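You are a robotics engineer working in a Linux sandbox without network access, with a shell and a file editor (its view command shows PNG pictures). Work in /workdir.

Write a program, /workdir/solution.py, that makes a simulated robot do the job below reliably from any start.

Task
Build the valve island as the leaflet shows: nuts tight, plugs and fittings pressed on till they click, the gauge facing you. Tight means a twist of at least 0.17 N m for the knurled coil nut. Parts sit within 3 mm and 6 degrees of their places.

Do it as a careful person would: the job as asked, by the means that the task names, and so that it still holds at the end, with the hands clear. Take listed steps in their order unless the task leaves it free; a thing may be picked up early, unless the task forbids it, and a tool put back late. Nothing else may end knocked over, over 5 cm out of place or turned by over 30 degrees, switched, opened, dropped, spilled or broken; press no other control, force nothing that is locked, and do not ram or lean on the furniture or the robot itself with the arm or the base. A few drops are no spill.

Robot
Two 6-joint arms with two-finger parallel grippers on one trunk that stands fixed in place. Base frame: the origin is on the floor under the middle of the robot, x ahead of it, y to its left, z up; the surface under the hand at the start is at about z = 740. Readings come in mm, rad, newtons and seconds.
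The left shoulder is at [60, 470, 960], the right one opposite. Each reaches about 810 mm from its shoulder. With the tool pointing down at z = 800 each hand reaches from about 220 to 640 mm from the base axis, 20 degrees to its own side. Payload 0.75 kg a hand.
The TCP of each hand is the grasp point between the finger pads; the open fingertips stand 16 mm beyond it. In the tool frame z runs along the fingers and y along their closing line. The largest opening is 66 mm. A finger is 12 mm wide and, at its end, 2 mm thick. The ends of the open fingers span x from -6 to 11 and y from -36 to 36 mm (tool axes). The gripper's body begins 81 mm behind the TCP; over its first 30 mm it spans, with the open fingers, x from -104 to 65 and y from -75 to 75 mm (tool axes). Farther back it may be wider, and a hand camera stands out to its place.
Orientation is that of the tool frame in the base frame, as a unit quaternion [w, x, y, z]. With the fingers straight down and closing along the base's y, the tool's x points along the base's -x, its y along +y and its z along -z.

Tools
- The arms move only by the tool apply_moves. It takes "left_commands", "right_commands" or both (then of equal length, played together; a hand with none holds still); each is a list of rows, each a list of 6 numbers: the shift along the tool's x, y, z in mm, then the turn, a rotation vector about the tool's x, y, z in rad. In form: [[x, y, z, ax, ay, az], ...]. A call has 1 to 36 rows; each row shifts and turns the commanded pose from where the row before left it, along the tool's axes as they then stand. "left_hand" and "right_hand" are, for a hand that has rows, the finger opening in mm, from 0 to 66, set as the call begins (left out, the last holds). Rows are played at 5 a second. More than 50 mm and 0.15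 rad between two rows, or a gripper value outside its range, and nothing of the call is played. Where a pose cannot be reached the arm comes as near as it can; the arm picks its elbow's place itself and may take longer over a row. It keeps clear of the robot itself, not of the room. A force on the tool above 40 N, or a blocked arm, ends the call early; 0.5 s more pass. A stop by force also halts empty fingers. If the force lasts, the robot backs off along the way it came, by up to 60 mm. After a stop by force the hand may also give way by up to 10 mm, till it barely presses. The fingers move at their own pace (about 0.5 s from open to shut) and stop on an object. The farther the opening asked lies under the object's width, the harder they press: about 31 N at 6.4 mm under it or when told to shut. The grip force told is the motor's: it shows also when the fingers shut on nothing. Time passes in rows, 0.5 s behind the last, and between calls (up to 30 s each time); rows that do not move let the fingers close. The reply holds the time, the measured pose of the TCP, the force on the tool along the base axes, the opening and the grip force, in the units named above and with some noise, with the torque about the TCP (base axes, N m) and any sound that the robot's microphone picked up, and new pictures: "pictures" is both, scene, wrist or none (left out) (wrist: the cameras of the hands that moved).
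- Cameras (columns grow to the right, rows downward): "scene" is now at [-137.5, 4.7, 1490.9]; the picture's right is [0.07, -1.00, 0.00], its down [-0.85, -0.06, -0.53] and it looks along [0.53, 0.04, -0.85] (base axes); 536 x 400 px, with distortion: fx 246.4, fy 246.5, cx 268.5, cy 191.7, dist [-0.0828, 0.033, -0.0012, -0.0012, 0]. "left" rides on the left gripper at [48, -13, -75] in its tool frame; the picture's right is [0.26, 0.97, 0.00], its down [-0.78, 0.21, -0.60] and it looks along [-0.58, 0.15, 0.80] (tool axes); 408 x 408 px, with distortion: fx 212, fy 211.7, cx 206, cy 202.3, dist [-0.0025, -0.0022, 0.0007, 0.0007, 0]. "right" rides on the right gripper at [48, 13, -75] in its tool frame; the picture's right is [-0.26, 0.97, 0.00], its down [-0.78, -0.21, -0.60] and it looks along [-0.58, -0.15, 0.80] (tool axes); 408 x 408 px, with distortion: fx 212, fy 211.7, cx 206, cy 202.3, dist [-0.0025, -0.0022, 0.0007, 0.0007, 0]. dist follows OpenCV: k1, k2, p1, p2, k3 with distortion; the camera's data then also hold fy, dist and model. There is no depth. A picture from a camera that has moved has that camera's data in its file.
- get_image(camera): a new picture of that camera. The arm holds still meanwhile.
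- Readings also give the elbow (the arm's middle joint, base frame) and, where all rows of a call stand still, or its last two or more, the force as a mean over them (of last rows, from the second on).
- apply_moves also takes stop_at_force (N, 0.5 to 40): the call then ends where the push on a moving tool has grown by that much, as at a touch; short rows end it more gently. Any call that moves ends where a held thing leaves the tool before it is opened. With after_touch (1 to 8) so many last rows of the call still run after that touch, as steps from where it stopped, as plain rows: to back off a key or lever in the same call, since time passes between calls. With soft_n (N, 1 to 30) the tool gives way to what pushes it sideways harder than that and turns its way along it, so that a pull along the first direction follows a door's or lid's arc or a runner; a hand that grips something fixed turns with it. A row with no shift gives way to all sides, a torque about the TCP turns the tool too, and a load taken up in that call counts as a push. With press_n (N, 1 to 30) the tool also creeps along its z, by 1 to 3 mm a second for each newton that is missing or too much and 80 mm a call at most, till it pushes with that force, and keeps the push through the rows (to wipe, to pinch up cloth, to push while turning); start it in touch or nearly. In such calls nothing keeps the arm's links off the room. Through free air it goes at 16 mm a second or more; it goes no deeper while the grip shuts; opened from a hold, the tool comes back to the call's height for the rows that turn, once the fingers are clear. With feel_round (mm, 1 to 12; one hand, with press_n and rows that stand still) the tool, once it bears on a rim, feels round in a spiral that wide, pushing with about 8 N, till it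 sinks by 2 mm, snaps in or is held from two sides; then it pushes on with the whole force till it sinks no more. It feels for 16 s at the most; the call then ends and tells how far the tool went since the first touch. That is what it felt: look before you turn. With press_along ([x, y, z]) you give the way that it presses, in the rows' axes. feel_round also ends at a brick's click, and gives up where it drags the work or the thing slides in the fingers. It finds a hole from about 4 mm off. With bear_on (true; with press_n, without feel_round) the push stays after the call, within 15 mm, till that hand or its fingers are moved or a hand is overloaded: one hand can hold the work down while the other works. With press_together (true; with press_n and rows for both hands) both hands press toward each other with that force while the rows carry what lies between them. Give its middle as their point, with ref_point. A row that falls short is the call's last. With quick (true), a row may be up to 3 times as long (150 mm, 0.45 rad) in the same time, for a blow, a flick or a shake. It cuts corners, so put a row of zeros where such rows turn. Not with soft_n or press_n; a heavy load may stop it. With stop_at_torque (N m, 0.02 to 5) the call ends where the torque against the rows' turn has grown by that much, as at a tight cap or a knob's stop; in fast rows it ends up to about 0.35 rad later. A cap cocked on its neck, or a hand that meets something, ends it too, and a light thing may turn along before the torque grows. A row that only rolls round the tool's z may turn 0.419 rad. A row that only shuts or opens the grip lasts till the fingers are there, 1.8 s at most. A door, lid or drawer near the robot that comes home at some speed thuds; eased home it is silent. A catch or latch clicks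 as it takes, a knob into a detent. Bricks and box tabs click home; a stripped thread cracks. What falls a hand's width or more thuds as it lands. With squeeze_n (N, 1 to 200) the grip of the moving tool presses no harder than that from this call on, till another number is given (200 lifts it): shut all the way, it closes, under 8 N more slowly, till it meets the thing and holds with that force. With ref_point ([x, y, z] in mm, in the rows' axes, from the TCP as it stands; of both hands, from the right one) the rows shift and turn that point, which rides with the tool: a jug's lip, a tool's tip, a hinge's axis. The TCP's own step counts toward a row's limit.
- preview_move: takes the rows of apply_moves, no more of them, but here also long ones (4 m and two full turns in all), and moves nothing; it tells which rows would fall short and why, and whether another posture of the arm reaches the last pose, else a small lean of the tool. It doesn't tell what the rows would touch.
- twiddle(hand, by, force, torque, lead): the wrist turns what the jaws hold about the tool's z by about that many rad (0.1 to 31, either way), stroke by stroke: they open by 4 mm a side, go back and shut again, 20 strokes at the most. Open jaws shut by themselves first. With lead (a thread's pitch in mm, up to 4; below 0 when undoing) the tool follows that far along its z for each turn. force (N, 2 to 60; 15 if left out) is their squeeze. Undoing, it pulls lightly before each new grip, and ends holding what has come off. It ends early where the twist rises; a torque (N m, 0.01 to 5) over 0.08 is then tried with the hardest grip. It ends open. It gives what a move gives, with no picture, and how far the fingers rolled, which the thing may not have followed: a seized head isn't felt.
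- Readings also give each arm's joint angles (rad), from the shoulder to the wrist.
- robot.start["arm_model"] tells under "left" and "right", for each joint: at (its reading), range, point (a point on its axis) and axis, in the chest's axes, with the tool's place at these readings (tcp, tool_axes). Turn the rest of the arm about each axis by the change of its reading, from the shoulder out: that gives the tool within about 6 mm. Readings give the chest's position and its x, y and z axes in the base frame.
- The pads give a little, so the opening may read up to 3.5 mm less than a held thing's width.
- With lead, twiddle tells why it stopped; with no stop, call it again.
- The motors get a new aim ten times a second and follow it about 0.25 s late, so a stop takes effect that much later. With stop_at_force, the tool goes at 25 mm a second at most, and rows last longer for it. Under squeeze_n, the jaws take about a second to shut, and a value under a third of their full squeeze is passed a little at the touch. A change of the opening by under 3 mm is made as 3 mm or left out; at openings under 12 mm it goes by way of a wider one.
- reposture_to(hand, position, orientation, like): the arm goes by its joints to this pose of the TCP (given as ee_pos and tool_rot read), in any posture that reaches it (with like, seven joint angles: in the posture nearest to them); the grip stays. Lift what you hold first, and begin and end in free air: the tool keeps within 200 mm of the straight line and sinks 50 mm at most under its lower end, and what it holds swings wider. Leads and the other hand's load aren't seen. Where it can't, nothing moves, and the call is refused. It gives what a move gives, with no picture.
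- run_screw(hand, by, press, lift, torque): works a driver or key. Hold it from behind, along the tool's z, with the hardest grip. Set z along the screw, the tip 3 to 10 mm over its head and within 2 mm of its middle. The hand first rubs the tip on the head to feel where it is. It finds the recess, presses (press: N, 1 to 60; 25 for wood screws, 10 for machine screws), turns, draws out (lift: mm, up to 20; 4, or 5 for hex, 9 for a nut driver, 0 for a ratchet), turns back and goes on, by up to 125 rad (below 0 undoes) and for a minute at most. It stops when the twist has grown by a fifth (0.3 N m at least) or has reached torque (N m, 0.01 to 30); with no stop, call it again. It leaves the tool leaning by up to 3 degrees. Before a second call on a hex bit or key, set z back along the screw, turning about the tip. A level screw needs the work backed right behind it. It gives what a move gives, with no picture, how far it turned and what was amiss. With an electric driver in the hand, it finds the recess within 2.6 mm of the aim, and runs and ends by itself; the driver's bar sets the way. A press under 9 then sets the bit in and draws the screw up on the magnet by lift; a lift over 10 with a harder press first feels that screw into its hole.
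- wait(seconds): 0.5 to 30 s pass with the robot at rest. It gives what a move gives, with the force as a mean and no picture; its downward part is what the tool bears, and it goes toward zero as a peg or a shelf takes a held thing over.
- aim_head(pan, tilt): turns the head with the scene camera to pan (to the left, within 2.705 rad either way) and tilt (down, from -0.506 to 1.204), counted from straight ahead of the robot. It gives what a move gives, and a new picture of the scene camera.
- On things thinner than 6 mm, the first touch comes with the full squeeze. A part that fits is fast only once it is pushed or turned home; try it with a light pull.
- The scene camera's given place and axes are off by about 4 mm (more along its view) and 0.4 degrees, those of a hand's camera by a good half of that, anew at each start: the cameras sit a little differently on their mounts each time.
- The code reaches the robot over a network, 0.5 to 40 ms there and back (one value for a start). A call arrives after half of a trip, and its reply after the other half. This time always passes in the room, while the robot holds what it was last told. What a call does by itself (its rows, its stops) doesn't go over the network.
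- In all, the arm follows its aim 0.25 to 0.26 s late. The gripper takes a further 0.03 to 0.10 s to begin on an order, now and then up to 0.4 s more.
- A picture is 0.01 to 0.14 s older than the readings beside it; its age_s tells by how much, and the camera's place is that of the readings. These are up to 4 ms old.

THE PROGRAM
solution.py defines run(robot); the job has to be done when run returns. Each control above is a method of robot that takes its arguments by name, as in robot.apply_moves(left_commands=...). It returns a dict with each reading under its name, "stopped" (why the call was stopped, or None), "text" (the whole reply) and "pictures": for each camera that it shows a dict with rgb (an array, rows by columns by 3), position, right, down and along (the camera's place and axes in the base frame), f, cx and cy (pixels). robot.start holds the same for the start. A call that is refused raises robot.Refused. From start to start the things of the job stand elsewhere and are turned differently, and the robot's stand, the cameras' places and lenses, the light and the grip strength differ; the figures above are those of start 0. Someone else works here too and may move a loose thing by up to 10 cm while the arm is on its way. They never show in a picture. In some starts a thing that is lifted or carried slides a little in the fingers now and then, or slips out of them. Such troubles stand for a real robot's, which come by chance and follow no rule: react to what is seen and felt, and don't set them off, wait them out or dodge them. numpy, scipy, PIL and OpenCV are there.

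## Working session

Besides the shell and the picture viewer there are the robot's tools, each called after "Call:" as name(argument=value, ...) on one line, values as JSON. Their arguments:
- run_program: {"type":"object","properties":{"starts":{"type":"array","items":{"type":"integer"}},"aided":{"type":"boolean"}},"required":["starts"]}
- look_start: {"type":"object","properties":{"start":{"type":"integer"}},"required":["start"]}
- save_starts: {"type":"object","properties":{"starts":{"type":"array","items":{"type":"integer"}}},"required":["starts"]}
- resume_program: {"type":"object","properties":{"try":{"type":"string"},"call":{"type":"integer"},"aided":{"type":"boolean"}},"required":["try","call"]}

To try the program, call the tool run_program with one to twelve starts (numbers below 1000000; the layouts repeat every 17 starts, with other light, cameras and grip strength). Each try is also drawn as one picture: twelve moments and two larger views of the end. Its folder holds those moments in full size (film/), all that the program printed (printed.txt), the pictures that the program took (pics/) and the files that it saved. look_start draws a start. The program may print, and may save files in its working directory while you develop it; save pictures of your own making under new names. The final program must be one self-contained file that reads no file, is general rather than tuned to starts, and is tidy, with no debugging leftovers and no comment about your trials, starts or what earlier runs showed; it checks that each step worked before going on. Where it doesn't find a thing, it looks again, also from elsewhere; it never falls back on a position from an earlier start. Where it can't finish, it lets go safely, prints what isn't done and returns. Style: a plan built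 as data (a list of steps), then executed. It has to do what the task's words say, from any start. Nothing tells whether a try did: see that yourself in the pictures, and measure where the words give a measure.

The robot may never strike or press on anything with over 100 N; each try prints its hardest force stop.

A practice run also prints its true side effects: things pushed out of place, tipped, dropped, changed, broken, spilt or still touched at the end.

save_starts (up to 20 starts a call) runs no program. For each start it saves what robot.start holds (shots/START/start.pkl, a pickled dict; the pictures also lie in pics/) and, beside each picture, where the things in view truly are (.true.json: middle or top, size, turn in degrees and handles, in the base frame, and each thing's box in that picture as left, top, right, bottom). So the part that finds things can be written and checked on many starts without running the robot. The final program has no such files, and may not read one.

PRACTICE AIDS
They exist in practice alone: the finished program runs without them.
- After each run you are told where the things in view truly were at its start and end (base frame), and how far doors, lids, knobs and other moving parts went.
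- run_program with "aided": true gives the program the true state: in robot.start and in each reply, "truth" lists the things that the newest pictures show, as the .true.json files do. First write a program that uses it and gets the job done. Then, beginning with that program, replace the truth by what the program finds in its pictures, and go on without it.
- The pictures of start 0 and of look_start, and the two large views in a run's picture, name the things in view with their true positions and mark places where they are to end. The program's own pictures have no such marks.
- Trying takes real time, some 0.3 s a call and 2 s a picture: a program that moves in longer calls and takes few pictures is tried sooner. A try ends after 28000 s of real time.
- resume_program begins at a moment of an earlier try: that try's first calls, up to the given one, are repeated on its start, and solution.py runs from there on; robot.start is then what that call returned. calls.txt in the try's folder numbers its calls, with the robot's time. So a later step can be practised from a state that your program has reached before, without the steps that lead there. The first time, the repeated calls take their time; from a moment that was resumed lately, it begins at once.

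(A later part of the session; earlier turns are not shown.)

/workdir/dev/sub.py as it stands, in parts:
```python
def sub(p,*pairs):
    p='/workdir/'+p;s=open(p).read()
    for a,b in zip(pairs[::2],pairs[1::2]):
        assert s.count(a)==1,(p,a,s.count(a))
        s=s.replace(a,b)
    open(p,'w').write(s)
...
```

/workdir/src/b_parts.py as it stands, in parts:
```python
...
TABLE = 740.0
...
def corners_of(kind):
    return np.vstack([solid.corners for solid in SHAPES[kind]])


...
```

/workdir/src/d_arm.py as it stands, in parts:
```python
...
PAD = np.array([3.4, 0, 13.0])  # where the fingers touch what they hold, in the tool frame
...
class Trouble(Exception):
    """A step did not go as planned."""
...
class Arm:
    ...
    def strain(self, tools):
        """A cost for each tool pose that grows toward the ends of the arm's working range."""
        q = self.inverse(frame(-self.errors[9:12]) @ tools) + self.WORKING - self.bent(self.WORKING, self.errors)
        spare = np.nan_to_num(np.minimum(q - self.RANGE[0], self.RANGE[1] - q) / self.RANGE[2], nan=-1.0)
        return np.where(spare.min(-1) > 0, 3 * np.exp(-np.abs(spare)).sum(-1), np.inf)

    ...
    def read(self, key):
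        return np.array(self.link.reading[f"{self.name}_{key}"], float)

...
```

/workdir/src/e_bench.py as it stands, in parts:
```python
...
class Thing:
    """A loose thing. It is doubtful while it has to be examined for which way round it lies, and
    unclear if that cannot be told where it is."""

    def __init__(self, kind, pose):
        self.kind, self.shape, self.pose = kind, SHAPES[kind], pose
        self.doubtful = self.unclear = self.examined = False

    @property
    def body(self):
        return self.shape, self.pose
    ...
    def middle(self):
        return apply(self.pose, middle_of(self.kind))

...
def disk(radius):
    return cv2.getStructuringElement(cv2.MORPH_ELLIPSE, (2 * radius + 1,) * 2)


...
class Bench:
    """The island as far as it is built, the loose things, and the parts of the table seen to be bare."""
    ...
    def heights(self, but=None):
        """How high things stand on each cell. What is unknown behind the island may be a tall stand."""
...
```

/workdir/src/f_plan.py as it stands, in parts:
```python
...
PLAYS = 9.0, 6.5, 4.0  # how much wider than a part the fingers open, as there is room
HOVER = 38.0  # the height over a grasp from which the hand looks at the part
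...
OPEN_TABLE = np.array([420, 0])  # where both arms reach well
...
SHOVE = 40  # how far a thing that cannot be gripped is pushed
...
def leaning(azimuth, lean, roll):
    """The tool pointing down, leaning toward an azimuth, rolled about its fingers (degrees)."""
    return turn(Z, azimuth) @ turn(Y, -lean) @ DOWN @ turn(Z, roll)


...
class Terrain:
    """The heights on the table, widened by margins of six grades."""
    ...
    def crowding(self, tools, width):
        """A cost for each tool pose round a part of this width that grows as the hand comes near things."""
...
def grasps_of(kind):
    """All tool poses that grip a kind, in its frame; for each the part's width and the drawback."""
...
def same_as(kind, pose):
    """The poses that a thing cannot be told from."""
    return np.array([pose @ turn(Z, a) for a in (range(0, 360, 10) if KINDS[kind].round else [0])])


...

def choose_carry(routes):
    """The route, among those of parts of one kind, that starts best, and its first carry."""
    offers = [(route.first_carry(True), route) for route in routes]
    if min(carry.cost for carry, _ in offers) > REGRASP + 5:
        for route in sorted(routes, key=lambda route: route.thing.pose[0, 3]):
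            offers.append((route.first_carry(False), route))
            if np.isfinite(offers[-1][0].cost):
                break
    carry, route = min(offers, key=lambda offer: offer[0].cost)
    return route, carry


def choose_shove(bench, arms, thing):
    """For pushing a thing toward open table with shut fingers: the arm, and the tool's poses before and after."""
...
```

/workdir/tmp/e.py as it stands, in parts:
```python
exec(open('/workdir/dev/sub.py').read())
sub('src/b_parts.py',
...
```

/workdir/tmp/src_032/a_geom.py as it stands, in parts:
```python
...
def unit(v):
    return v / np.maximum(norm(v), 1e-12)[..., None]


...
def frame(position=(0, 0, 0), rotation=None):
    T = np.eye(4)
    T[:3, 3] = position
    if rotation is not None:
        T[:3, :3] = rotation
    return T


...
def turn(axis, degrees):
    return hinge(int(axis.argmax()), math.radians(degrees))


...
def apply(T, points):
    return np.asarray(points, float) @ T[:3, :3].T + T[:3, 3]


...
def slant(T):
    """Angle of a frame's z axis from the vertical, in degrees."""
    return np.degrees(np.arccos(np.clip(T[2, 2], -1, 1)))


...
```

```bash
cd /workdir && cat src/d_arm.py src/b_parts.py
```

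```text
# ---------------------------------------------------------------- the arms

PAD = np.array([3.4, 0, 13.0])  # where the fingers touch what they hold, in the tool frame
CAMERA = np.array([48.0, 0, -75])


class Trouble(Exception):
    """A step did not go as planned."""


# A picture or a pose on which the reckoning breaks down is a mishap like any other.
MISHAPS = Trouble, ArithmeticError, LookupError, ValueError, cv2.error


class Link:
    """The robot, its newest readings and the sounds heard."""

    def __init__(self, robot):
        self.robot, self.reading, self.sounds = robot, robot.start, []

    def call(self, tool, **arguments):
        try:
            reply = getattr(self.robot, tool)(**arguments)
        except self.robot.Refused as refusal:
            raise Trouble(f"the robot refused a move: {refusal}")
        if "left_ee_pos" in reply:
            self.reading = reply
        self.sounds += [line for line in reply.get("text", "").splitlines() if line.startswith("heard")]
        return reply

    def picture(self, camera):
        """A picture of the robot at rest."""
        self.call("wait", seconds=0.5)
        return self.call("get_image", camera=camera)["pictures"][camera]


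class Arm:
    """One arm. Its pose is the true one: the readings, corrected by what its camera has seen."""

    UPPER, BEND, FORE, HAND = math.hypot(300, 59.55), math.atan2(59.55, 300), 300.0, 199.75
    # The joints' working range: lowest, highest, and the distance from either at which strain sets in.
    RANGE = np.array([(-1.5, -0.9, 0.52, -2.3, 0.2, -2.9), (1.7, 1.22, 2.7, 2.3, 2.0, 2.9),
                      (0.2, 0.04, 0.1, 0.5, 0.2, 0.2)])
    PARKED, WORKING = np.array([0.35, 0, 1.8, 0, 1.0, 0]), np.array([0.7, 1.1, 0.8, 0, 0.6, 0])
    STIFFNESS = np.array([260, 260, 260, 115, 115, 115]) * 1000.0
    # Doubt about the joints' zeros, their flexing, the shoulder's place, the camera's mount, and
    # what is left over at any one pose.
    DOUBT = np.r_[0.03, 0.02, 0.02, 0.05, 0.04, 0.04, [0.01] * 3, 12, 12, 3, [3.0] * 3, [0.004] * 3,
                  [0.5] * 3, [0.003] * 3]

    def __init__(self, link, name):
        self.link, self.name = link, name
        self.side = 1 if name == "right" else -1
        self.shoulder = np.array([60, -470 * self.side, 960.0])
        self.told_mount = inv(self.read_pose()) @ View.told_pose(link.reading["pictures"][name])
        self.errors, self.covariance = np.zeros(len(self.DOUBT)), np.diag(self.DOUBT ** 2)
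        self.aim, self.command, self.bearing = self.joints, self.joints, np.zeros(6)

    # -- kinematics

    def chain(self, q):
        """The frames of shoulder, elbow, wrist and tool."""
        s = self.side
        shoulder = frame(self.shoulder) @ hinge(2, s * q[0]) @ hinge(1, q[1])
        elbow = shoulder @ shift(59.55, 0, 300) @ hinge(1, q[2])
        wrist = elbow @ shift(z=self.FORE) @ hinge(2, s * q[3]) @ hinge(1, q[4])
        return shoulder, elbow, wrist, wrist @ hinge(2, s * q[5]) @ shift(z=self.HAND)

    def forward(self, q):
        return self.chain(q)[3]

    def inverse(self, T):
        """Joint angles for a tool pose or an array of them; not numbers beyond the arm's length."""
        w = T[..., :3, 3] - self.HAND * T[..., :3, 2] - self.shoulder
        cos = (dot(w, w) - self.UPPER ** 2 - self.FORE ** 2) / (2 * self.UPPER * self.FORE)
        bend, waist = np.arccos(np.where(np.abs(cos) < 1, cos, np.nan)), np.arctan2(w[..., 1], w[..., 0])
        lift = (np.arctan2(np.hypot(w[..., 0], w[..., 1]), w[..., 2]) - self.BEND
                - np.arctan2(self.FORE * np.sin(bend), self.UPPER + self.FORE * cos))
        c, s = np.cos(waist)[..., None], np.sin(waist)[..., None]
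        out, y = c * T[..., 0, :3] + s * T[..., 1, :3], c * T[..., 1, :3] - s * T[..., 0, :3]
        c, s = np.cos(lift + bend + self.BEND)[..., None], np.sin(lift + bend + self.BEND)[..., None]
        x, z = c * out - s * T[..., 2, :3], s * out + c * T[..., 2, :3]
        return np.stack([self.side * waist, lift, bend + self.BEND, self.side * np.arctan2(y[..., 2], x[..., 2]),
                         np.arccos(np.clip(z[..., 2], -1, 1)), self.side * np.arctan2(z[..., 1], -z[..., 0])], -1)

    def bent(self, q, errors):
        """The true joint angles at these readings."""
        shoulder, elbow, wrist, tool = self.chain(q)
        true = q + errors[:6]
        for joint, f, flex in zip((1, 2, 4), (shoulder, elbow, wrist), errors[6:9]):
            true[joint] += flex * ((tool[0, 3] - f[0, 3]) * f[1, 1] - (tool[1, 3] - f[1, 3]) * f[0, 1]) / 500
        return true

    def true_pose(self, q, errors=None):
        errors = self.errors if errors is None else errors
        return frame(errors[9:12]) @ self.forward(self.bent(q, errors)) @ untwist(errors[18:24])

    def solve(self, T):
        """The readings at which the tool truly has this pose."""
        bare = frame(-self.errors[9:12]) @ T @ inv(untwist(self.errors[18:24]))
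        q = true = self.inverse(bare)
        if np.isnan(true).any():
            raise Trouble(f"a pose is out of the {self.name} arm's reach")
        for _ in range(2):
            q = q + true - self.bent(q, self.errors)
        return q

    def strain(self, tools):
        """A cost for each tool pose that grows toward the ends of the arm's working range."""
        q = self.inverse(frame(-self.errors[9:12]) @ tools) + self.WORKING - self.bent(self.WORKING, self.errors)
        spare = np.nan_to_num(np.minimum(q - self.RANGE[0], self.RANGE[1] - q) / self.RANGE[2], nan=-1.0)
        return np.where(spare.min(-1) > 0, 3 * np.exp(-np.abs(spare)).sum(-1), np.inf)

    def jacobian(self, q, point):
        """Motion of a point of the tool, and turn of the tool, for each joint's turn."""
        shoulder, elbow, wrist, tool = self.chain(q)
        axes = np.array([self.side * Z, shoulder[:3, 1], elbow[:3, 1], self.side * elbow[:3, 2], wrist[:3, 1],
                         self.side * wrist[:3, 2]])
        pivots = np.array([f[:3, 3] for f in (shoulder, shoulder, elbow, wrist, wrist, wrist)])
        return np.vstack([np.cross(axes, apply(tool, point) - pivots).T, axes.T])

    # -- readings

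    def read(self, key):
        return np.array(self.link.reading[f"{self.name}_{key}"], float)

    def read_pose(self):
        w, x, y, z = self.read("tool_rot")
        told = Rotation.from_quat([x, y, z, w]).as_matrix()
        reckoned = self.forward(np.delete(self.read("joint angles"), 2))[:3, :3]
        return frame(self.read("ee_pos"), told @ rot(0.6 * rotvec(told.T @ reckoned)))

    @property
    def joints(self):
        q = np.delete(self.read("joint angles"), 2)
        miss = self.read("ee_pos") - self.forward(q)[:3, 3]
        slopes = self.jacobian(q, np.zeros(3))[:3]
        return q + slopes.T @ np.linalg.solve(slopes @ slopes.T + 100 ** 2 * np.eye(3), miss)

    @property
    def pose(self):
        return self.true_pose(self.joints)

    @property
    def opening(self):
        return float(self.read("gripper_width"))

    # -- the camera, and calibration by it

    def mount(self, errors=None):
        return self.told_mount @ untwist((self.errors if errors is None else errors)[12:18])

    def fingers(self):
        return finger_shape(round(self.opening, 1)), self.pose

    def view(self, picture=None):
        picture = self.link.picture(self.name) if picture is None else picture
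        return View(picture, self.pose @ self.mount(), [self.fingers()])

    def forget_local_error(self):
        self.errors[18:], self.covariance[18:], self.covariance[:, 18:] = 0, 0, 0
        self.covariance[18:, 18:] = np.diag(self.DOUBT[18:] ** 2)

    def learn(self, miss_at, information):
        """Kalman update. miss_at gives, for a set of errors, the miss that a picture has measured."""
        nudges = np.diag(self.DOUBT * 1e-3)
        errors = self.errors
        for _ in range(2):
            miss = miss_at(errors)
            slopes = np.stack([(miss_at(errors + d) - miss) / d.max() for d in nudges], 1)
            noise = np.linalg.inv(information + np.diag([1e-4] * 3 + [1.0] * 3))
            gain = self.covariance @ slopes.T @ np.linalg.inv(slopes @ self.covariance @ slopes.T + noise)
            errors = self.errors - gain @ (miss + slopes @ (self.errors - errors))
        self.errors, self.covariance = errors, self.covariance - gain @ slopes @ self.covariance

    def calibrate_mount(self, view):
        """Find where the camera sits, from the outline of the open fingers."""
        shape, tool = self.fingers()
        seen = fit(view, shape, tool, (3, 3, 3, 0.25, 0.25, 0.25), reaches=(12, 10, 8, 6, 4, 3, 2, 2))
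        if seen.share > 0.6:
            in_camera = inv(view.pose) @ seen.pose
            self.learn(lambda e: twist(inv(self.mount(e) @ in_camera)), seen.information / 4)
        return seen.share > 0.6

    # -- motion

    def move(self, tool, **arguments):
        """Make a call that moves the arm. Returns False if it was ended by the torque asked for."""
        stopped = self.link.call(tool, **arguments)["stopped"]
        if stopped:
            self.aim, self.command, self.bearing = self.joints, self.joints, np.zeros(6)
            if "stop_at_torque" not in arguments or "torque" not in stopped:
                raise Trouble(f"the {self.name} arm was {stopped}")
        return not stopped

    def play(self, commands, opening=None, **options):
        """Send joint commands as rows."""
        rows, last = [], self.command
        for q in commands:
            span = twist(inv(self.forward(last)) @ self.forward(q))
            count = math.ceil(max(norm(span[:3]) / 42, norm(span[3:]) / 0.145,
                                  np.abs(q - last).max() / 0.35, 1e-9))
            poses = [self.forward(last + (q - last) * k / count) for k in range(count + 1)]
            rows += [twist(inv(a) @ b).tolist() for a, b in zip(poses, poses[1:])]
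            last = q
        if opening is not None:
            options[self.name + "_hand"] = float(opening)
        for first in range(0, len(rows), 36):
            if not self.move("apply_moves", **{self.name + "_commands": rows[first:first + 36]}, **options):
                return False
        self.command = last
        return True

    def anchor(self):
        """Make the commanded pose a known one, without moving; for free air only."""
        self.aim, self.bearing = self.joints, np.zeros(6)
        q = self.lead(self.aim)
        tool = self.forward(q)
        x, y, z, w = Rotation.from_matrix(tool[:3, :3]).as_quat()
        self.move("reposture_to", hand=self.name, position=tool[:3, 3].tolist(), orientation=[w, x, y, z],
                  like=np.insert(q, 2, 0).tolist())
        self.command = q

    def lead(self, q):
        """The command that brings the soft joints to q, against their sag and their friction."""
        lever = self.jacobian(q, (0, 0, -120))[2] / -500
        lever[1] += 0.3 * math.sin(q[1] + self.BEND)
        sag = lever * (0, 17, 17, 37, 40, 0)
        friction = np.array([4.8, 2 + 9.3 * lever[1], 7, 3, 1.8, 5.3])
        return q + (self.bearing * friction - sag) / 1000

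    def follow(self, path, push=0.0, **options):
        """Go through these joint angles, pushing down with so many newtons."""
        commands = []
        for q in path:
            self.bearing = np.clip(self.bearing + (q - self.aim) / 0.002, -1, 1)
            commands.append(self.lead(q) - push * self.jacobian(q, PAD)[2] / self.STIFFNESS)
            self.aim = q
        return self.play(commands, **options)

    def go(self, goal, step=12.0, **options):
        """Go straight to a pose, and come to rest there."""
        start = self.pose
        distance, angle = gap(start, goal)
        count = math.ceil(max(distance / step, 3 * angle / step, 1e-9))
        self.follow([self.solve(blend(start, goal, k / count)) for k in (*range(1, count + 1), count)], **options)

    def miss(self, goal):
        return apply(self.pose, PAD) - apply(goal, PAD)

    def close_in(self, goal, miss):
        """Go a short way to a pose, making up for the miss that the soft joints have shown."""
        trim = np.zeros(3)
        for _ in range(2):
            trim -= 0.7 * miss * (1, 1, 0.5)
            self.go(frame(trim) @ goal, 5)
            miss = self.miss(goal)
            note("  miss", miss)
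            if norm(miss) < 2 or miss[2] > 6:
                break

    def relax(self):
        """Stop pushing, and stay."""
        self.aim, self.bearing = self.joints, np.zeros(6)
        self.follow([self.aim] * 2)

    def grip(self, opening):
        self.play([self.command] * 2, opening)


# ---------------------------------------------------------------- the things of the job
# Each shape stands as it will on the island: x away from the robot, y to the left, z up.

TABLE = 740.0
BLACK, DARK, HOLE, GREY = (42, 42, 42), (62, 62, 63), (5, 5, 5), (162, 162, 165)
STEEL, ALUMINIUM, BRASS, BRONZE = (150, 150, 150), (185, 184, 183), (182, 155, 84), (160, 103, 48)
WOOD, WHITE, ORANGE, RING = (220, 155, 92), (220, 218, 215), (250, 160, 70), (70, 135, 215)
MAT = (160, 180, 167)
TINTS = {"blue": (80, 122, 195), "green": (88, 160, 112), "red": (213, 93, 85)}

STATIONS = {"blue": 55.0, "green": 0.0, "red": -55.0}
PORTS = {"rear left": (22, 105), "front left": (-22, 105), "rear right": (26, -105), "front right": (-26, -105)}
BLOCK_HOLES = [(x, y, 7) for x in (-28, 28) for y in (-35, 35)]
DECK, POST_X = 27.6, 14.0
PORT_TOP, VALVE_TOP, COIL_TOP, POST_TOP = 11.6, 26.0, 56.0, 67.3  # heights over the deck
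PLUG_SEAT = (-32.5, 0, 10.8)  # on a coil
STEM = 11.0  # how deep a fitting goes into its port


def disc(x, y, z, radius, colour):
    return post(x, y, z - 0.1, z + 0.05, radius, colour)


def bore(x, height, radius):
    return post(x, 0, -0.05, height + 0.05, radius, HOLE)


def manifold_shape():
    """The origin is in the middle of the deck."""
    shape = [box(-44.2, 44, -124.5, 124.5, -DECK, 0, ALUMINIUM, 2.5)]
    shape += [box(-11.6, 11.6, y - 11, y + 11, -DECK, 4.2 - DECK, ALUMINIUM) for y in (-135.6, 135.6)]
    for colour, y in STATIONS.items():
        shape += [box(-24.6, 30.8, y - 12.9, y + 12.9, -0.1, 0.1, DARK),
                  box(-30.8, -24.6, y - 12.9, y + 12.9, -0.1, 0.1, TINTS[colour]),
                  box(-44.3, -44.1, y - 21, y + 21, -23.6, -6.9, TINTS[colour]),
                  post(POST_X, y, 0, POST_TOP, 4.1, STEEL, rims=(1,)),
                  post(-18, y, 0, 27.9, 2.4, STEEL, rims=(1,))]
    for x, y in PORTS.values():
        shape += [post(x, y, 0, PORT_TOP - 2, 7.7, BRASS, rims=(0,)),
                  post(x, y, PORT_TOP - 2, PORT_TOP, 7.8, RING, rims=(1,)),
                  disc(x, y, PORT_TOP, 4.3, (70, 60, 40))]
    return shape


def valve_shape(colour):
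    """The origin is at the foot of the large hole."""
    return [box(-46, 18, -13.9, 13.9, 0, 26, TINTS[colour]), bore(0, 26, 4.6), bore(-32, 26, 3),
            box(-46.1, -45.9, -12.2, 12.2, 14, 23.3, WHITE), rod((-45.9, 0, 7.4), (-46.2, 0, 7.4), 3.1, BRASS)]


SHAPES = {
    "manifold": manifold_shape(),
    "block": [box(-49.8, 49.8, -64.8, 64.8, 0, 18.3, WOOD, 2.5)],
    "coil": [box(-15, 14.8, -13.9, 13.9, 0, 30.1, DARK), box(-45.9, -15, -13.8, 13.8, 0, 11.1, DARK),
             bore(0, 30.1, 4.5), box(-36.3, -29.7, -5.8, 5.8, 11.1, 18.2, BRASS)],
    "nut": [post(0, 0, 0.6, 11.7, 11.9, BRASS), post(0, 0, 11.7, 15.1, 11.2, BRASS, rims=(1,)),
            disc(0, 0, 0.6, 4.2, HOLE)],
    "plug": [box(-10.8, 11, -10.9, 10.9, 0, 27.5, GREY), hexagon(-10.8, -16.9, 18.1, 7.1, BLACK),
             rod((-16.9, 0, 18.1), (-20.4, 0, 18.1), 5.3, BLACK, rims=(1,)),
             post(0, 0, 27.5, 28.7, 2.2, ORANGE, rims=(1,)), box(-3.8, 3.8, -6.4, 6.4, 0.1, -0.05, HOLE)],
    "silencer": [post(0, 0, 17.1, 44.7, 7.8, BRONZE, end_radius=6.5), post(0, 0, 11, 17.1, 7.7, BRASS),
                 post(0, 0, 1, 11, 3.5, BRASS, rims=(0,))],
    "elbow": [post(0, 0, 11.2, 35, 7.25, DARK, rims=(0,)), rod((0, 0, 28.2), (0, -18.2, 28.2), 7.2, DARK, rims=(1,)),
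              rod((0, -18.2, 28.2), (0, -20.6, 28.2), 6.7, RING, rims=(1,)), post(0, 0, 1, 11.2, 3.7, DARK, rims=(0,))],
    "gauge": [rod((9.4, 0, 42), (-9.7, 0, 42), 19.9, DARK), rod((-9.6, 0, 42), (-9.8, 0, 42), 18, WHITE),
              box(-5.8, 5.8, -5.8, 5.8, 11.3, 24, BRONZE), post(0, 0, 1, 11.3, 3.7, BRONZE, rims=(0,))],
}
SHAPES.update({colour + " valve": valve_shape(colour) for colour in TINTS})

# How a part is handled. rests: the directions of its own that can point up when it lies loose.
# grips: (point, closing axis, width, drawback). mouth: how far above its seat it starts to engage.
# joint: how it goes home. round: whether its turn about z makes no difference.
Kind = namedtuple("Kind", "rests grips mouth joint round")
LAST_RESORT = 20


def askew(point, axis, width, up, most=28, widening=1 / 3):
    """Grips at an angle to a part's sides, which turn it square as the fingers close."""
    return [(point, turn(up, a)[:3, :3] @ axis, width + widening * abs(a), LAST_RESORT + 1.5 * widening * abs(a))
            for a in range(-most, most + 1, 14)]


KINDS = {
    "block": Kind((Z,), [], 0, None, False),
    "coil": Kind((Z, -X, Y, -Y, -Z),
                 [((-1, 0, 18), Y, 27.6, 0), ((-6, 0, 23), Y, 27.6, 0.6), ((0, 0, 22), X, 30, 3),
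                  ((0, 0, 15), Z, 30, 0), *askew((-1, 0, 21), Y, 27.6, Z)], POST_TOP - VALVE_TOP, "slide", False),
    "nut": Kind((Z, X, -Z), [((0, 0, 8), Y, 23.5, 0)], POST_TOP - COIL_TOP, "thread", True),
    "plug": Kind((Z, -X, Y, -Y, -Z),
                 [((0, 0, 17), Y, 21.6, 0), ((0, 0, 14), Z, 28, 0), *askew((0, 0, 19), Y, 21.6, Z)],
                 6.5, "snap", False),
    "silencer": Kind((X, -Z), [((0, 0, 30), Y, 14.4, 0), *askew((0, 0, 25), Y, 14.8, X, 42)], STEM, "snap", True),
    "elbow": Kind((X, -X),
                  [((0, -7, 28), Y, 27.8, 0), ((0, -3, 28), X, 14.4, 2), *askew((0, -7, 28), Y, 27.8, X),
                   *askew((0, 0, 14), Y, 14.4, X, 42), *askew((0, -15, 28), Z, 14.4, X, 42),
                   *askew((0, 0, 18), Z, 34, X, 14), *askew((0, 0, 6), Y, 7.4, Z, 84, 0)], STEM, "snap", False),
    "gauge": Kind((-X, X),
                  [((0, 0, 42), X, 19, 0), *askew((0, 0, 15), Y, 11.6, X),
                   *(((0, 0, 42), turn(X, a)[:3, 1], 39.5, LAST_RESORT * (abs(a) > 24)) for a in range(-64, 65, 8))],
                  STEM, "snap", False),
}
KINDS.update({colour + " valve": Kind(
    (Z, -X, X, Y, -Y, -Z),
    [((-5, 0, 17), Y, 27.8, 0), ((-5, 0, 21), Y, 27.8, 0.6), ((-15, 0, 19), Y, 27.8, 1.5),
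     ((-32, 0, 20), Y, 27.8, 13), ((9, 0, 20), Y, 27.8, 4), ((-14, 0, 13), Z, 26, 0)],
    POST_TOP, "slide", False) for colour in TINTS})
FITTINGS = ("silencer", "elbow", "gauge")


@functools.lru_cache(maxsize=None)
def corners_of(kind):
    return np.vstack([solid.corners for solid in SHAPES[kind]])


def middle_of(kind):
    return (corners_of(kind).min(0) + corners_of(kind).max(0)) / 2


def tipped(kind, up):
    """The pose of a thing with its middle at the origin and the given direction of its own pointing up."""
    axis = unit(np.cross(up, Z)) if up[:2].any() else Y
    return frame(rotation=rot(axis * math.atan2(norm(up[:2]), up[2]))) @ frame(-middle_of(kind))


def resting(kind, up):
    """The same pose, with the thing lying over the origin."""
    return shift(z=-apply(tipped(kind, up), corners_of(kind))[:, 2].min()) @ tipped(kind, up)


def topples(kind, up):
    return all(up @ rest < 0.97 for rest in KINDS[kind].rests) and not (KINDS[kind].round and abs(up[2]) < 0.25)


def every_way(kind):
    """Poses about the origin that cover all the ways in which a thing can be turned."""
    if KINDS[kind].round:
        ups = [turn(Y, angle)[:3, 2] for angle in range(15, 180, 15)]
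    else:
        ups = [(turn(Z, 137.5 * k) @ hinge(1, math.acos((k - 24.5) / 25)))[:3, 2] for k in range(50)]
    return [turn(Z, angle) @ tipped(kind, up) for up in (*KINDS[kind].rests, *ups) for angle in range(0, 360, 15)]


@functools.lru_cache(maxsize=200)
def finger_shape(opening):
    """Both fingers in the tool frame."""
    shape = []
    for side in (1, -1):
        def out(y):
            return side * (opening / 2 + y)

        blade = [(x, out(y), 16.2) for y in (-0.1, 1.7) for x in (8.4, -1.5)]
        blade += [(23, out(6.05), -50), (-24.6, out(6.05), -50), (22.1, out(28.7), -50), (-24.6, out(28.7), -50)]
        shape += [lump(blade, BLACK, [(0, 1), (1, 5), (2, 6)]),
                  rod((16.2, out(7), -49), (16.2, out(25.5), -49), 10.6, BLACK, rims=()),
                  lump(list(itertools.product((-20, 19), (out(7), out(25.7)), (-81, -50))), BLACK)]
    return shape
```

```bash
cd /workdir && cat tmp/p3.py; cat dev/inj.py; cat dev/sum.sh dev/sum3.sh dev/sum4.sh; diff -r tmp/src_032 src | grep -c '^[<>]'
```

```text
__name__='x'
exec(open('/workdir/tmp/p2.py').read())
for a in sys.argv[1:]:
    run,st,kind=a.split(':');B,arms=state(run,'fit '+st);t=B.of_kind(kind)[0];t0=time.time()
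    try: arm,s,e=choose_shove(B,arms,t)
    except Trouble as x: print(a,x,round(time.time()-t0));continue
    print(a,arm.name,t.middle,apply(s,PAD),apply(e,PAD),round(180-slant(s)),round(time.time()-t0),'s')
    im=show(B,t,s,-4);c=t.middle[:2];f=lambda p:np.int32(200-2*(p[:2]-c))[::-1].tolist()
    cv2.arrowedLine(im,f(apply(s,PAD)),f(apply(e,PAD)),(0,128,0),2);ims.append(cv2.resize(im,(300,300)))
cv2.imwrite('/workdir/tmp/o.png',sheet(ims,4))

# ---- drop injector (development only): lets each part fall once on its first loaded travel
import random
INJ=dict(armed=False,n=0,rng=None)
SKIP_TIGHTEN=True
_follow=Arm.follow
_travel=Worker.travel
def _truth(kind):
    return [(t.get('name'),t.get('middle'),t.get('turn')) for t in (WORKER[0].link.reading.get('truth') or []) if kind.split()[-1] in str(t.get('name'))]
def _travelled(self,arm,goal,opening=None):
    if self.load and INJ['armed']:
        INJ['armed']=False
        def cut(a,path,push=0.0,**o):
            Arm.follow=_follow
            k=INJ['rng'].choice([0,0,3,4,5,6,6,7,8,len(path)//2]);k=min(k,len(path)-2)
            if k: a.follow(path[:k])
            a.follow(path[k:k+2],opening=self.width+7)
            note('INJECT drop',self.load.kind,k,len(path),(a.pose@self.held)[:3,3])
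            a.grip(0);a.aim,a.command,a.bearing=a.joints,a.joints,np.zeros(6);a.anchor()
            raise Trouble('injected slip')
        Arm.follow=cut
    try: return _travel(self,arm,goal,opening)
    finally: Arm.follow=_follow
Worker.travel=_travelled
_examine=Worker.examine
def _examined(self,thing):
    _examine(self,thing);T=[t for t in self.link.reading.get('truth') or [] if thing.kind.split()[-1] in t['name'].replace('coil ','')]
    if T: t=min(T,key=lambda t:norm(t['centre']-thing.middle));note('  truth',t['name'],t['centre'],'tilt',t['tilt'],'heading',(t['yaw']+270)%360-180)
Worker.examine=_examined
_carry2=Worker.carry_out
def _carried2(self,step):
    if INJ['rng'] is None: INJ['rng']=random.Random(int(abs(self.bench.pose[0,3])*1000)+int(SEED))
    if step.action=='tighten' and SKIP_TIGHTEN: return
    if step.base and step.base not in self.bench.fitted: note('SKIPPED',step.name);return
    INJ['armed']=step.action=='fit' and (not ONLY or any(k in step.kind for k in ONLY.split(',')))
    try: _carry2(self,step)
    except Trouble as e:
        note('STEP FAILED',step.name,e);print('FAILED',step.name,e)
        if self.load: self.retire()
Worker.carry_out=_carried2
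ONLY='';SEED=0
#!/bin/bash
# sum.sh NNN : troubles in each run
for d in /workdir/runs/$1_start*; do echo "## $(basename $d): $(tail -1 $d/out.txt)"; grep -E "trouble raised|Traceback|Error|fell|thud|pop|crack|stopped" $d/out.txt | grep -v "   low" | grep -v "torque grew" | grep -v "raised: the .* arm was stopp" | cut -c1-150 | head -${2:-25}; done
#!/bin/bash
# sum3.sh RUN : condensed story of a drop test
grep -E "=====|examined|truth|  settle [a-z]|TROUBLE|put down|take |FAILED|rummage" /workdir/runs/$1/out.txt | grep -v "injected slip" | sed -E 's/array//g; s/np.float64//g; s/ t[0-9]* c[0-9]*//; s/np\.//g; s/^\[[0-9]* (p[0-9]*)\]/\1/; s/ +/ /g; s/\(([0-9.]*)\)/\1/g; s/\.[0-9]+([] ,])/\1/4g' | cut -c1-125
#!/bin/bash
# sum4.sh RUN "step name" [lines]: condensed story of one step
awk -v s="===== fit $2" 'index($0,"=====")>0{on=index($0,s)>0} on' /workdir/runs/$1/out.txt | grep -E "INJECT|examined|truth|  settle [a-z]|TROUBLE|put down|take |FAILED|rummage|landed" | grep -v "injected slip" | sed -E 's/array//g; s/np.float64//g; s/ t[0-9]* c[0-9]*//; s/np\.//g; s/^\[[0-9]* (p[0-9]*)\]/\1/; s/ +/ /g; s/\(([0-9.]*)\)/\1/g; s/([0-9][0-9])\.[0-9]*/\1/g' | cut -c1-135 | head -${3:-8}
155
```

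```bash
cd /workdir && diff -r tmp/src_032 src | cut -c1-170; cat tmp/p2.py
```

```text
diff -r tmp/src_032/d_arm.py src/d_arm.py
263a264,268
>     def relax(self):
>         """Stop pushing, and stay."""
>         self.aim, self.bearing = self.joints, np.zeros(6)
>         self.follow([self.aim] * 2)
> 
diff -r tmp/src_032/e_bench.py src/e_bench.py
11c11
<         self.doubtful = self.unclear = False
---
>         self.doubtful = self.unclear = self.examined = False
122c122,123
<                 self.last_seen[thing.kind] = [np.r_[thing.middle[:2], TABLE + 15]]
---
>                 if not thing.doubtful:
>                     self.last_seen[thing.kind] = [np.r_[thing.middle[:2], TABLE + 15]]
209c210
<         """The best fit of a kind at or near any of the poses."""
---
>         """The best fit of a kind at or near any of the poses, also the other way round."""
213c214
<         if best.merit > 0.3 and not KINDS[kind].round:
---
>         if best.merit > 0.3 and not (KINDS[kind].round or but and but.examined):
306,310c307,311
<         finds = [find for find in finds if not self.sunk(find.thing)]
<         best = max(finds, key=lambda find: find.surplus + 12 * (slant(find.thing.pose) < 30), default=NOTHING)
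<         if finds:
<             best.thing.unclear = any(gap(find.thing.pose, best.thing.pose)[1] > 60
<                                      for find in finds if find.surplus > best.surplus - 20)
---
>         finds = [find for find in finds if not self.sunk(find.thing)] or finds
>         best = max(finds, key=lambda find: find.surplus + 12 * (slant(find.thing.pose) < 30))
>         best.thing.examined = True
>         best.thing.unclear = any(gap(find.thing.pose, best.thing.pose)[1] > 60
>                                  for find in finds if find.surplus > best.surplus - 20)
diff -r tmp/src_032/f_plan.py src/f_plan.py
8a9,11
> OPEN_TABLE = np.array([420, 0])  # where both arms reach well
> RISES = 0, 0.03, 0.06, 0.1, 0.15, 0.22, 0.3  # of the upper arm, on the way over things
> SHOVE = 40  # how far a thing that cannot be gripped is pushed
72,73c75,77
<     def way(self, arm, goal, points):
<         """Joint angles from where the arm is to a goal, in the lowest arc that keeps the points clear."""
---
>     def way(self, arm, goal, points, laden):
>         """Joint angles from where the arm is to a goal, in the lowest arc that keeps the points clear.
>         A load goes round by the open table, where a fall does the least harm."""
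74a79,81
>         low, high = np.min([arm.RANGE[0], start, goal], 0) - 0.01, np.max([arm.RANGE[1], start, goal], 0) + 0.01
>         first, halfway, last = (arm.forward(q)[:2, 3] for q in (start, (start + goal) / 2, goal))
>         detour = laden * np.clip(halfway[0] - OPEN_TABLE[0] - 30, 0, norm(last - first) / 2)
76c83
<         def arc(rise, count):
---
>         def arc(rise, back, count):
78,81c85,95
<             return start + ease(u) * (goal - start) - rise * np.sin(np.pi * u) * np.eye(6)[1]
< 
<         for rise in (0, 0.03, 0.06, 0.1, 0.15, 0.22, 0.3):
<             tools = np.array([arm.true_pose(q) for q in (start, *arc(rise, 50))])
---
>             path = start + ease(u) * (goal - start) - rise * np.sin(np.pi * u) * np.eye(6)[1]
>             if not back:
>                 return path
>             return arm.inverse(np.array([shift(x=-back * share) @ arm.forward(q)
>                                          for q, share in zip(path, np.sin(np.pi * u[:, 0]))]))
> 
>         for back, rise in itertools.product(np.unique(detour * np.array([0, 0.5, 1]))[::-1], RISES):
>             path = np.vstack([start, arc(rise, back, 50)])
>             if back and not ((path > low) & (path < high) & (np.abs(np.gradient(path, axis=0)) < 0.2)).all():
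>                 continue
>             tools = np.array([arm.true_pose(q) for q in path])
87c101
<         return arc(rise, int(np.abs(goal - start).max() / 0.11 + 30 * rise) + 5)
---
>         return arc(rise, back, int(np.abs(goal - start).max() / 0.11 + 30 * rise + back / 15) + 5)
184,185c198,201
<         cost = self.cost(arm, grasps, widths, self.seats, self.kind.mouth + 28)
<         return 1.5 * (np.maximum(cost, np.roll(cost, 4, axis=1)) if self.kind.joint == "thread" else cost)
---
>         if self.kind.joint != "thread":
>             return 1.5 * self.cost(arm, grasps, widths, self.seats, self.kind.mouth + 28)
>         cost = self.cost(arm, grasps, widths, shift(z=5) @ self.seats, self.kind.mouth + 23)
>         return 1.5 * np.maximum(cost, np.roll(cost, 4, axis=1))
192c208
<         places = np.int32(grid(120, 200, 10)[:, :2] + (410, 0))
---
>         places = np.int32(grid(120, 200, 10)[:, :2] + OPEN_TABLE - (10, 0))
195c211
<         for i in np.argsort(norm((places - (420, 0)) * (0.6, 1)) - 2 * np.minimum(free, needed + 25)):
---
>         for i in np.argsort(norm((places - OPEN_TABLE) * (0.6, 1)) - 2 * np.minimum(free, needed + 25)):
200c216,217
<         rests = list(zip(self.kind.rests, [0] + [2] * 5))[:1 if slant(self.thing.pose) < 30 else None]
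---
>         rests = list(zip(self.kind.rests + (-X,) * self.kind.round, [0] + [2] * 5))
>         rests = rests[:1 + (self.kind.round and rests[0][0] is X)] if slant(self.thing.pose) < 30 else rests
220,221c237,239
<     def offer(self, arm, starts, grasps, widths, spent, home):
<         """The best carry with any of these grasps, to the seat or to the table."""
---
>     def offer(self, arm, starts, grasps, widths, spent, home, drop=0.0):
>         """The best carry with any of these grasps, to the seat or to the table, on which the part may
>         be let down from a little height."""
229c247
<             cost = self.cost(arm, grasps[rows], widths[rows], goals) + self.remaining
---
>             cost = self.cost(arm, grasps[rows], widths[rows], shift(z=drop) @ goals) + self.remaining
251c269
<         return self.offer(arm, [None], inv(held)[None], np.array([width]), np.zeros(1), home)
---
>         return self.offer(arm, [None], inv(held)[None], np.array([width]), np.zeros(1), home, drop=3)
263,265d280
<     if carry.cost > HOPELESS:
<         route.thing.doubtful = True
<         raise Trouble(f"no hand can bring the {route.thing.kind} to its place")
266a282,312
> 
> 
> def choose_shove(bench, arms, thing):
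>     """For pushing a thing toward open table with shut fingers: the arm, and the tool's poses before and after."""
>     before, after = Terrain(bench.heights()), Terrain(bench.heights(but=thing))
>     corners, best = apply(thing.pose, corners_of(thing.kind)), (np.inf, None)
>     floor = max(corners[:, 2].min(), TABLE)
>     room = cv2.distanceTransform(np.uint8(cv2.erode(after.heights, disk(3)) < floor - TABLE + 5), cv2.DIST_L2, 3)
>     attitudes = np.array([leaning(*angles) @ frame(-PAD)
>                           for angles in itertools.product(range(-90, 91, 20), range(10, 61, 10), range(0, 360, 45))])
>     for azimuth in range(0, 360, 15):
>         track = frame((*thing.middle[:2], floor + 7)) @ turn(Z, azimuth)
>         ahead = track[:3, 0]
>         cells = np.int32(corners + np.outer(range(8, SHOVE + 1, 8), ahead)[:, None])[..., :2] - Bench.CORNER
>         free = room[tuple(np.clip(cells, 0, Bench.CELLS - 1).T)].min(0)
>         if not free.all():
>             continue
>         worth = min(free[-1], 20) / 2 + 5 * ahead[:2] @ unit(OPEN_TABLE - thing.middle[:2])
>         for arm, behind, aside in itertools.product(arms, range(16, 47, 6), (-5, 0, 5)):
>             starts = frame(apply(track, (-behind, aside, 0))) @ attitudes
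>             way = (behind + SHOVE - 16) * ahead
>             cost = np.max([arm.strain(frame(move) @ starts) for move in (HOVER * Z, 0 * Z, way)], 0)
>             for terrain, share in ((before, 0), (after, 0.5), (after, 1)):
>                 some = np.isfinite(cost)
>                 cost[some] += terrain.crowding(frame(share * way) @ starts[some], -PLAYS[-1]) / 2
>             cost += behind / 8 + abs(aside) / 2 - worth
>             if cost.min() < best[0]:
>                 best = cost.min(), arm, starts[cost.argmin()], frame(way) @ starts[cost.argmin()]
>     if best[1] is None:
>         raise Trouble(f"no hand can bring the {thing.kind} to its place")
>     return best[1:]
diff -r tmp/src_032/g_skills.py src/g_skills.py
17c17
< ATTEMPTS = 8
---
> ATTEMPTS = 10
47c47,48
<         arm.follow(Terrain(heights).way(arm, goal if goal.ndim == 1 else arm.solve(goal), points), opening=opening)
---
>         goal = goal if goal.ndim == 1 else arm.solve(goal)
>         arm.follow(Terrain(heights).way(arm, goal, points, laden=bool(self.load)), opening=opening)
54,56c55,57
<     def rise(self, height):
<         """Go straight up, as far as the arm reaches."""
<         poses = np.array([shift(z=z) @ self.arm.pose for z in np.linspace(0, height, math.ceil(height / 9) + 1)[1:]])
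---
>     def rise(self, height, **options):
>         """Go straight up or down, as far as the arm reaches."""
>         poses = np.array([shift(z=z) @ self.arm.pose for z in np.linspace(0, height, int(abs(height) / 9.1) + 2)[1:]])
58c59
<         self.arm.follow([self.arm.solve(pose) for pose in poses[reachable]] or [self.arm.aim])
---
>         self.arm.follow([self.arm.solve(pose) for pose in poses[reachable]] or [self.arm.aim], **options)
142,143c143
<         if kind in FITTINGS:
<             hints += [block.middle for block in bench.of_kind("block")]
---
>         hints += [block.middle for block in bench.of_kind("block")]
244a245,247
>             if carry.cost > HOPELESS:
>                 self.shove(thing)
>                 raise Trouble(f"the {kind} lies where it cannot be gripped")
259a263,284
>     def shove(self, thing):
>         """Push a thing out of a tight place. It and its neighbours are to be examined afterwards."""
>         bench = self.bench
>         for other in bench.things:
>             other.doubtful |= other.kind != "block" and norm(other.middle - thing.middle) < 45
>         arm, start, end = choose_shove(bench, self.arms, thing)
>         note("shove", thing.kind, arm.name, thing.middle, apply(start, PAD), apply(end, PAD))
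>         self.travel(arm, shift(z=HOVER) @ start, 50)
>         view = arm.view()
>         bench.take_in(view)
>         find = bench.match(view, thing.kind, [thing.pose], grid(9, 9, 1.5), but=thing)
>         if find.merit > 0.55:
>             start, end = (frame(find.thing.middle - thing.middle) @ tool for tool in (start, end))
>         arm.go(shift(z=25) @ start, 4, opening=0)
>         arm.close_in(start, arm.miss(shift(z=25) @ start))
>         if arm.miss(start)[2] < 5:
>             arm.go(end, 4)
>             arm.go(blend(end, start, 0.15), 4)
>         thing.doubtful = False
>         bench.lose(thing)
>         self.rise(HOVER)
> 
284c309
<         arm.follow([arm.joints] * 2)
---
>         arm.relax()
564c589
<                     self.arm.go(shift(z=-depth) @ self.arm.pose, 4, stop_at_force=10)
---
>                     self.rise(-depth, stop_at_force=10)
exec(open('/workdir/dev/rv.py').read())
ims=[]
def show(B,t,tool=None,w=20):
    h=B.heights(but=t);im=cv2.applyColorMap(np.uint8(np.clip(h*3.,0,255)),cv2.COLORMAP_JET);im[h==0]=255
    c=np.int32(t.middle[:2]-B.CORNER);P=np.pad(im,((100,100),(100,100),(0,0)));im=cv2.resize(P[c[0]:c[0]+200,c[1]:c[1]+200],None,fx=2,fy=2,interpolation=0)
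    def px(p): return np.int32(((p[...,:2]-B.CORNER-c+100)*2)[...,::-1])
    for s in t.shape: cv2.polylines(im,[cv2.convexHull(px(apply(t.pose,s.corners)))],True,(0,0,0),1)
    if tool is not None:
        for p in px(apply(tool,hand_points(w+4)[0][:90])): cv2.circle(im,p.tolist(),1,(255,0,255),-1)
    return im[::-1,::-1].copy()
if __name__=='__main__':
  for a in sys.argv[1:]:
    run,st,kind,name=a.split(':');B,arms=state(run,'fit '+st);t=B.of_kind(kind)[0];t0=time.time()
    r=Route(B,arms,t,seat_of(B,name));c1,c2=r.first_carry(True),r.first_carry(False);c=min(c1,c2,key=lambda c:c.cost)
    print(a,t.pose[:3,3],round(c1.cost,1),round(c2.cost,1),'remaining',r.remaining.min().round(1),round(time.time()-t0),'s')
    g,w,d=grasps_of(kind);S=same_as(kind,t.pose)
    for arm in arms:
        T=(S[:,None]@g[None]).reshape(-1,4,4);ok=(np.abs(T[:,2,1])<.48)&(T[:,2,2]<-.35);T=T[ok];W=np.tile(w,len(S))[ok]
        st=np.isfinite(arm.strain(T))&np.isfinite(arm.strain(shift(z=HOVER)@T));print('  ',arm.name,'reach',st.sum(),'of',len(T),'free',np.isfinite(r.cost(arm,g,w,S)).sum())
    ims.append(show(B,t,c.start@c.grasp if np.isfinite(c.cost) else None,c.width))
  cv2.imwrite('/workdir/tmp/o.png',sheet(ims,3))
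```

```bash
cd /workdir && cat dev/sub.py && cat > tmp/e1.py <<'EOF'
import re
p='/workdir/src/f_plan.py';s=open(p).read()
i=s.index('\n\ndef choose_shove');s=s[:i]
new='''
    def shove(self, crowded):
        """For pushing the thing, with shut fingers, to where it can be gripped: the arm, and the tool's
        poses before and after. crowded is the terrain with the thing in it."""
        thing, (grasps, widths, drawbacks), best = self.thing, grasps_of(self.thing.kind), (np.inf, None)
        corners = apply(thing.pose, corners_of(thing.kind))
        floor = max(corners[:, 2].min(), TABLE)
        blocked = cv2.erode(self.terrain.heights, disk(3)) > floor - TABLE + 5
        attitudes = np.array([leaning(*angles) @ frame(-PAD) for angles in
                              itertools.product(range(-90, 91, 20), range(10, 61, 10), range(0, 360, 45))])
        for azimuth in range(0, 360, 15):
            track = frame((*thing.middle[:2], floor + 7)) @ turn(Z, azimuth)
            ahead = track[:3, 0]
            cells = np.int32(corners + np.outer(range(8, SHOVE + 1, 8), ahead)[:, None])[..., :2] - Bench.CORNER
            if blocked[tuple(np.clip(cells, 0, Bench.CELLS - 1).T)].any():
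                continue
            poses = same_as(thing.kind, frame(SHOVE * ahead) @ thing.pose)
            taking = min((self.cost(arm, grasps, widths, poses).T + drawbacks).min() for arm in self.arms)
            for arm, behind, aside in itertools.product(self.arms, range(16, 47, 6), (-5, 0, 5)):
                starts = frame(apply(track, (-behind, aside, 0))) @ attitudes
                way = (behind + SHOVE - 16) * ahead
                cost = np.max([arm.strain(frame(move) @ starts) for move in (HOVER * Z, 0 * Z, way)], 0)
                cost += taking + behind / 8 + abs(aside) / 2 - 5 * ahead[:2] @ unit(OPEN_TABLE - thing.middle[:2])
                for terrain, share in ((crowded, 0), (self.terrain, 0.5), (self.terrain, 1)):
                    some = np.isfinite(cost)
                    cost[some] += terrain.crowding(frame(share * way) @ starts[some], -PLAYS[-1]) / 2
                if cost.min() < best[0]:
                    best = cost.min(), arm, starts[cost.argmin()], frame(way) @ starts[cost.argmin()]
        if best[1] is None:
            raise Trouble(f"no hand can bring the {thing.kind} to its place")
        return best[1:]


def choose_carry('''
s=s.replace('\n\ndef choose_carry(',new)
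s=s.replace('''        rests = list(zip(self.kind.rests + (-X,) * self.kind.round, [0] + [2] * 5))
        rests = rests[:1 + (self.kind.round and rests[0][0] is X)] if slant(self.thing.pose) < 30 else rests
''','''        ups = self.kind.rests + (-X,) * self.kind.round
        if slant(self.thing.pose) < 30:
            ups = [up for up in ups if abs(up @ ups[0]) and (up[2] or self.kind.round or up @ ups[0] > 0) and up[2] >= 0]
        rests = [(up, 2 * (number > 0)) for number, up in enumerate(ups)]
''') if 0 else s
open(p,'w').write(s)
p='/workdir/src/g_skills.py';s=open(p).read()
s=s.replace('self.shove(thing)','self.shove(route)')
s=s.replace('''    def shove(self, thing):
        """Push a thing out of a tight place. It and its neighbours are to be examined afterwards."""
        bench = self.bench
''','''    def shove(self, route):
        """Push a thing out of a tight place. It and its neighbours are to be examined afterwards."""
        bench, thing = self.bench, route.thing
''')
s=s.replace('choose_shove(bench, self.arms, thing)','route.shove(Terrain(bench.heights()))')
open(p,'w').write(s)
EOF
python tmp/e1.py && python dev/build.py && sed -i 's/choose_shove(B,arms,t)/Route(B,arms,t,np.eye(4)).shove(Terrain(B.heights()))/' tmp/p3.py && time python tmp/p3.py "033_start10:front right elbow:silencer" "033_start9:blue plug:nut" "033_start2:front right elbow:silencer" "031_start3:rear right gauge:elbow" "033_start1:blue nut:coil" "033_start2:blue nut:coil" "033_start10:blue nut:coil" "033_start4:front right elbow:silencer"
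```

```text
def sub(p,*pairs):
    p='/workdir/'+p;s=open(p).read()
    for a,b in zip(pairs[::2],pairs[1::2]):
        assert s.count(a)==1,(p,a,s.count(a))
        s=s.replace(a,b)
    open(p,'w').write(s)
def between(p,a,b,new):
    p='/workdir/'+p;s=open(p).read();i=s.index(a);j=s.index(b,i) if b else len(s)
    open(p,'w').write(s[:i]+new+s[j:])
033_start10:front right elbow:silencer right [ 575.02 -228.59  747.76] [ 607.16 -204.26  747.  ] [ 551.74 -236.26  747.  ] 20 3 s
033_start9:blue plug:nut right [ 431.13 -176.33  751.41] [ 460.57 -193.33  747.  ] [ 410.34 -164.33  747.  ] 30 3 s
033_start2:front right elbow:silencer right [ 643.28 -305.15  767.34] [ 645.7  -333.49  766.77] [ 632.24 -283.26  766.77] 30 2 s
031_start3:rear right gauge:elbow right [ 651.81 -201.51  748.08] [ 624.77 -208.76  747.33] [ 675.   -195.3   747.33] 30 3 s
033_start1:blue nut:coil no hand can bring the coil to its place 2
033_start2:blue nut:coil no hand can bring the coil to its place 2
033_start10:blue nut:coil no hand can bring the coil to its place 2
033_start4:front right elbow:silencer right [ 635.59 -173.79  747.17] [ 671.66 -144.79  747.  ] [ 622.16 -194.29  747.  ] 40 3 s
real	0m20.888s
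user	0m24.138s
sys	0m0.356s
```

```bash
cd /workdir && cat > tmp/e2.py <<'EOF'
exec(open('/workdir/dev/sub.py').read())
sub('src/f_plan.py','''        rests = list(zip(self.kind.rests + (-X,) * self.kind.round, [0] + [2] * 5))
        rests = rests[:1 + (self.kind.round and rests[0][0] is X)] if slant(self.thing.pose) < 30 else rests
''','''        ups = self.kind.rests[:1] if slant(self.thing.pose) < 30 else self.kind.rests
        rests = [(up, 2 * bool(number)) for number, up in enumerate(ups)]
        rests += [(-up, drawback) for up, drawback in rests if self.kind.round and not up[2]]
''')
sub('src/e_bench.py','''    """A loose thing. It is doubtful while it has to be examined for which way round it lies, and
    unclear if that cannot be told where it is."""''','''    """A loose thing. It is doubtful until it has been examined for which way round it lies, and
    unclear if that could not be told where it is."""''')
EOF
python tmp/e2.py && python dev/build.py dev/inj.py SEED=5 && awk 'length>120' src/*.py | grep -v "note("
```

```text
(no output)
```

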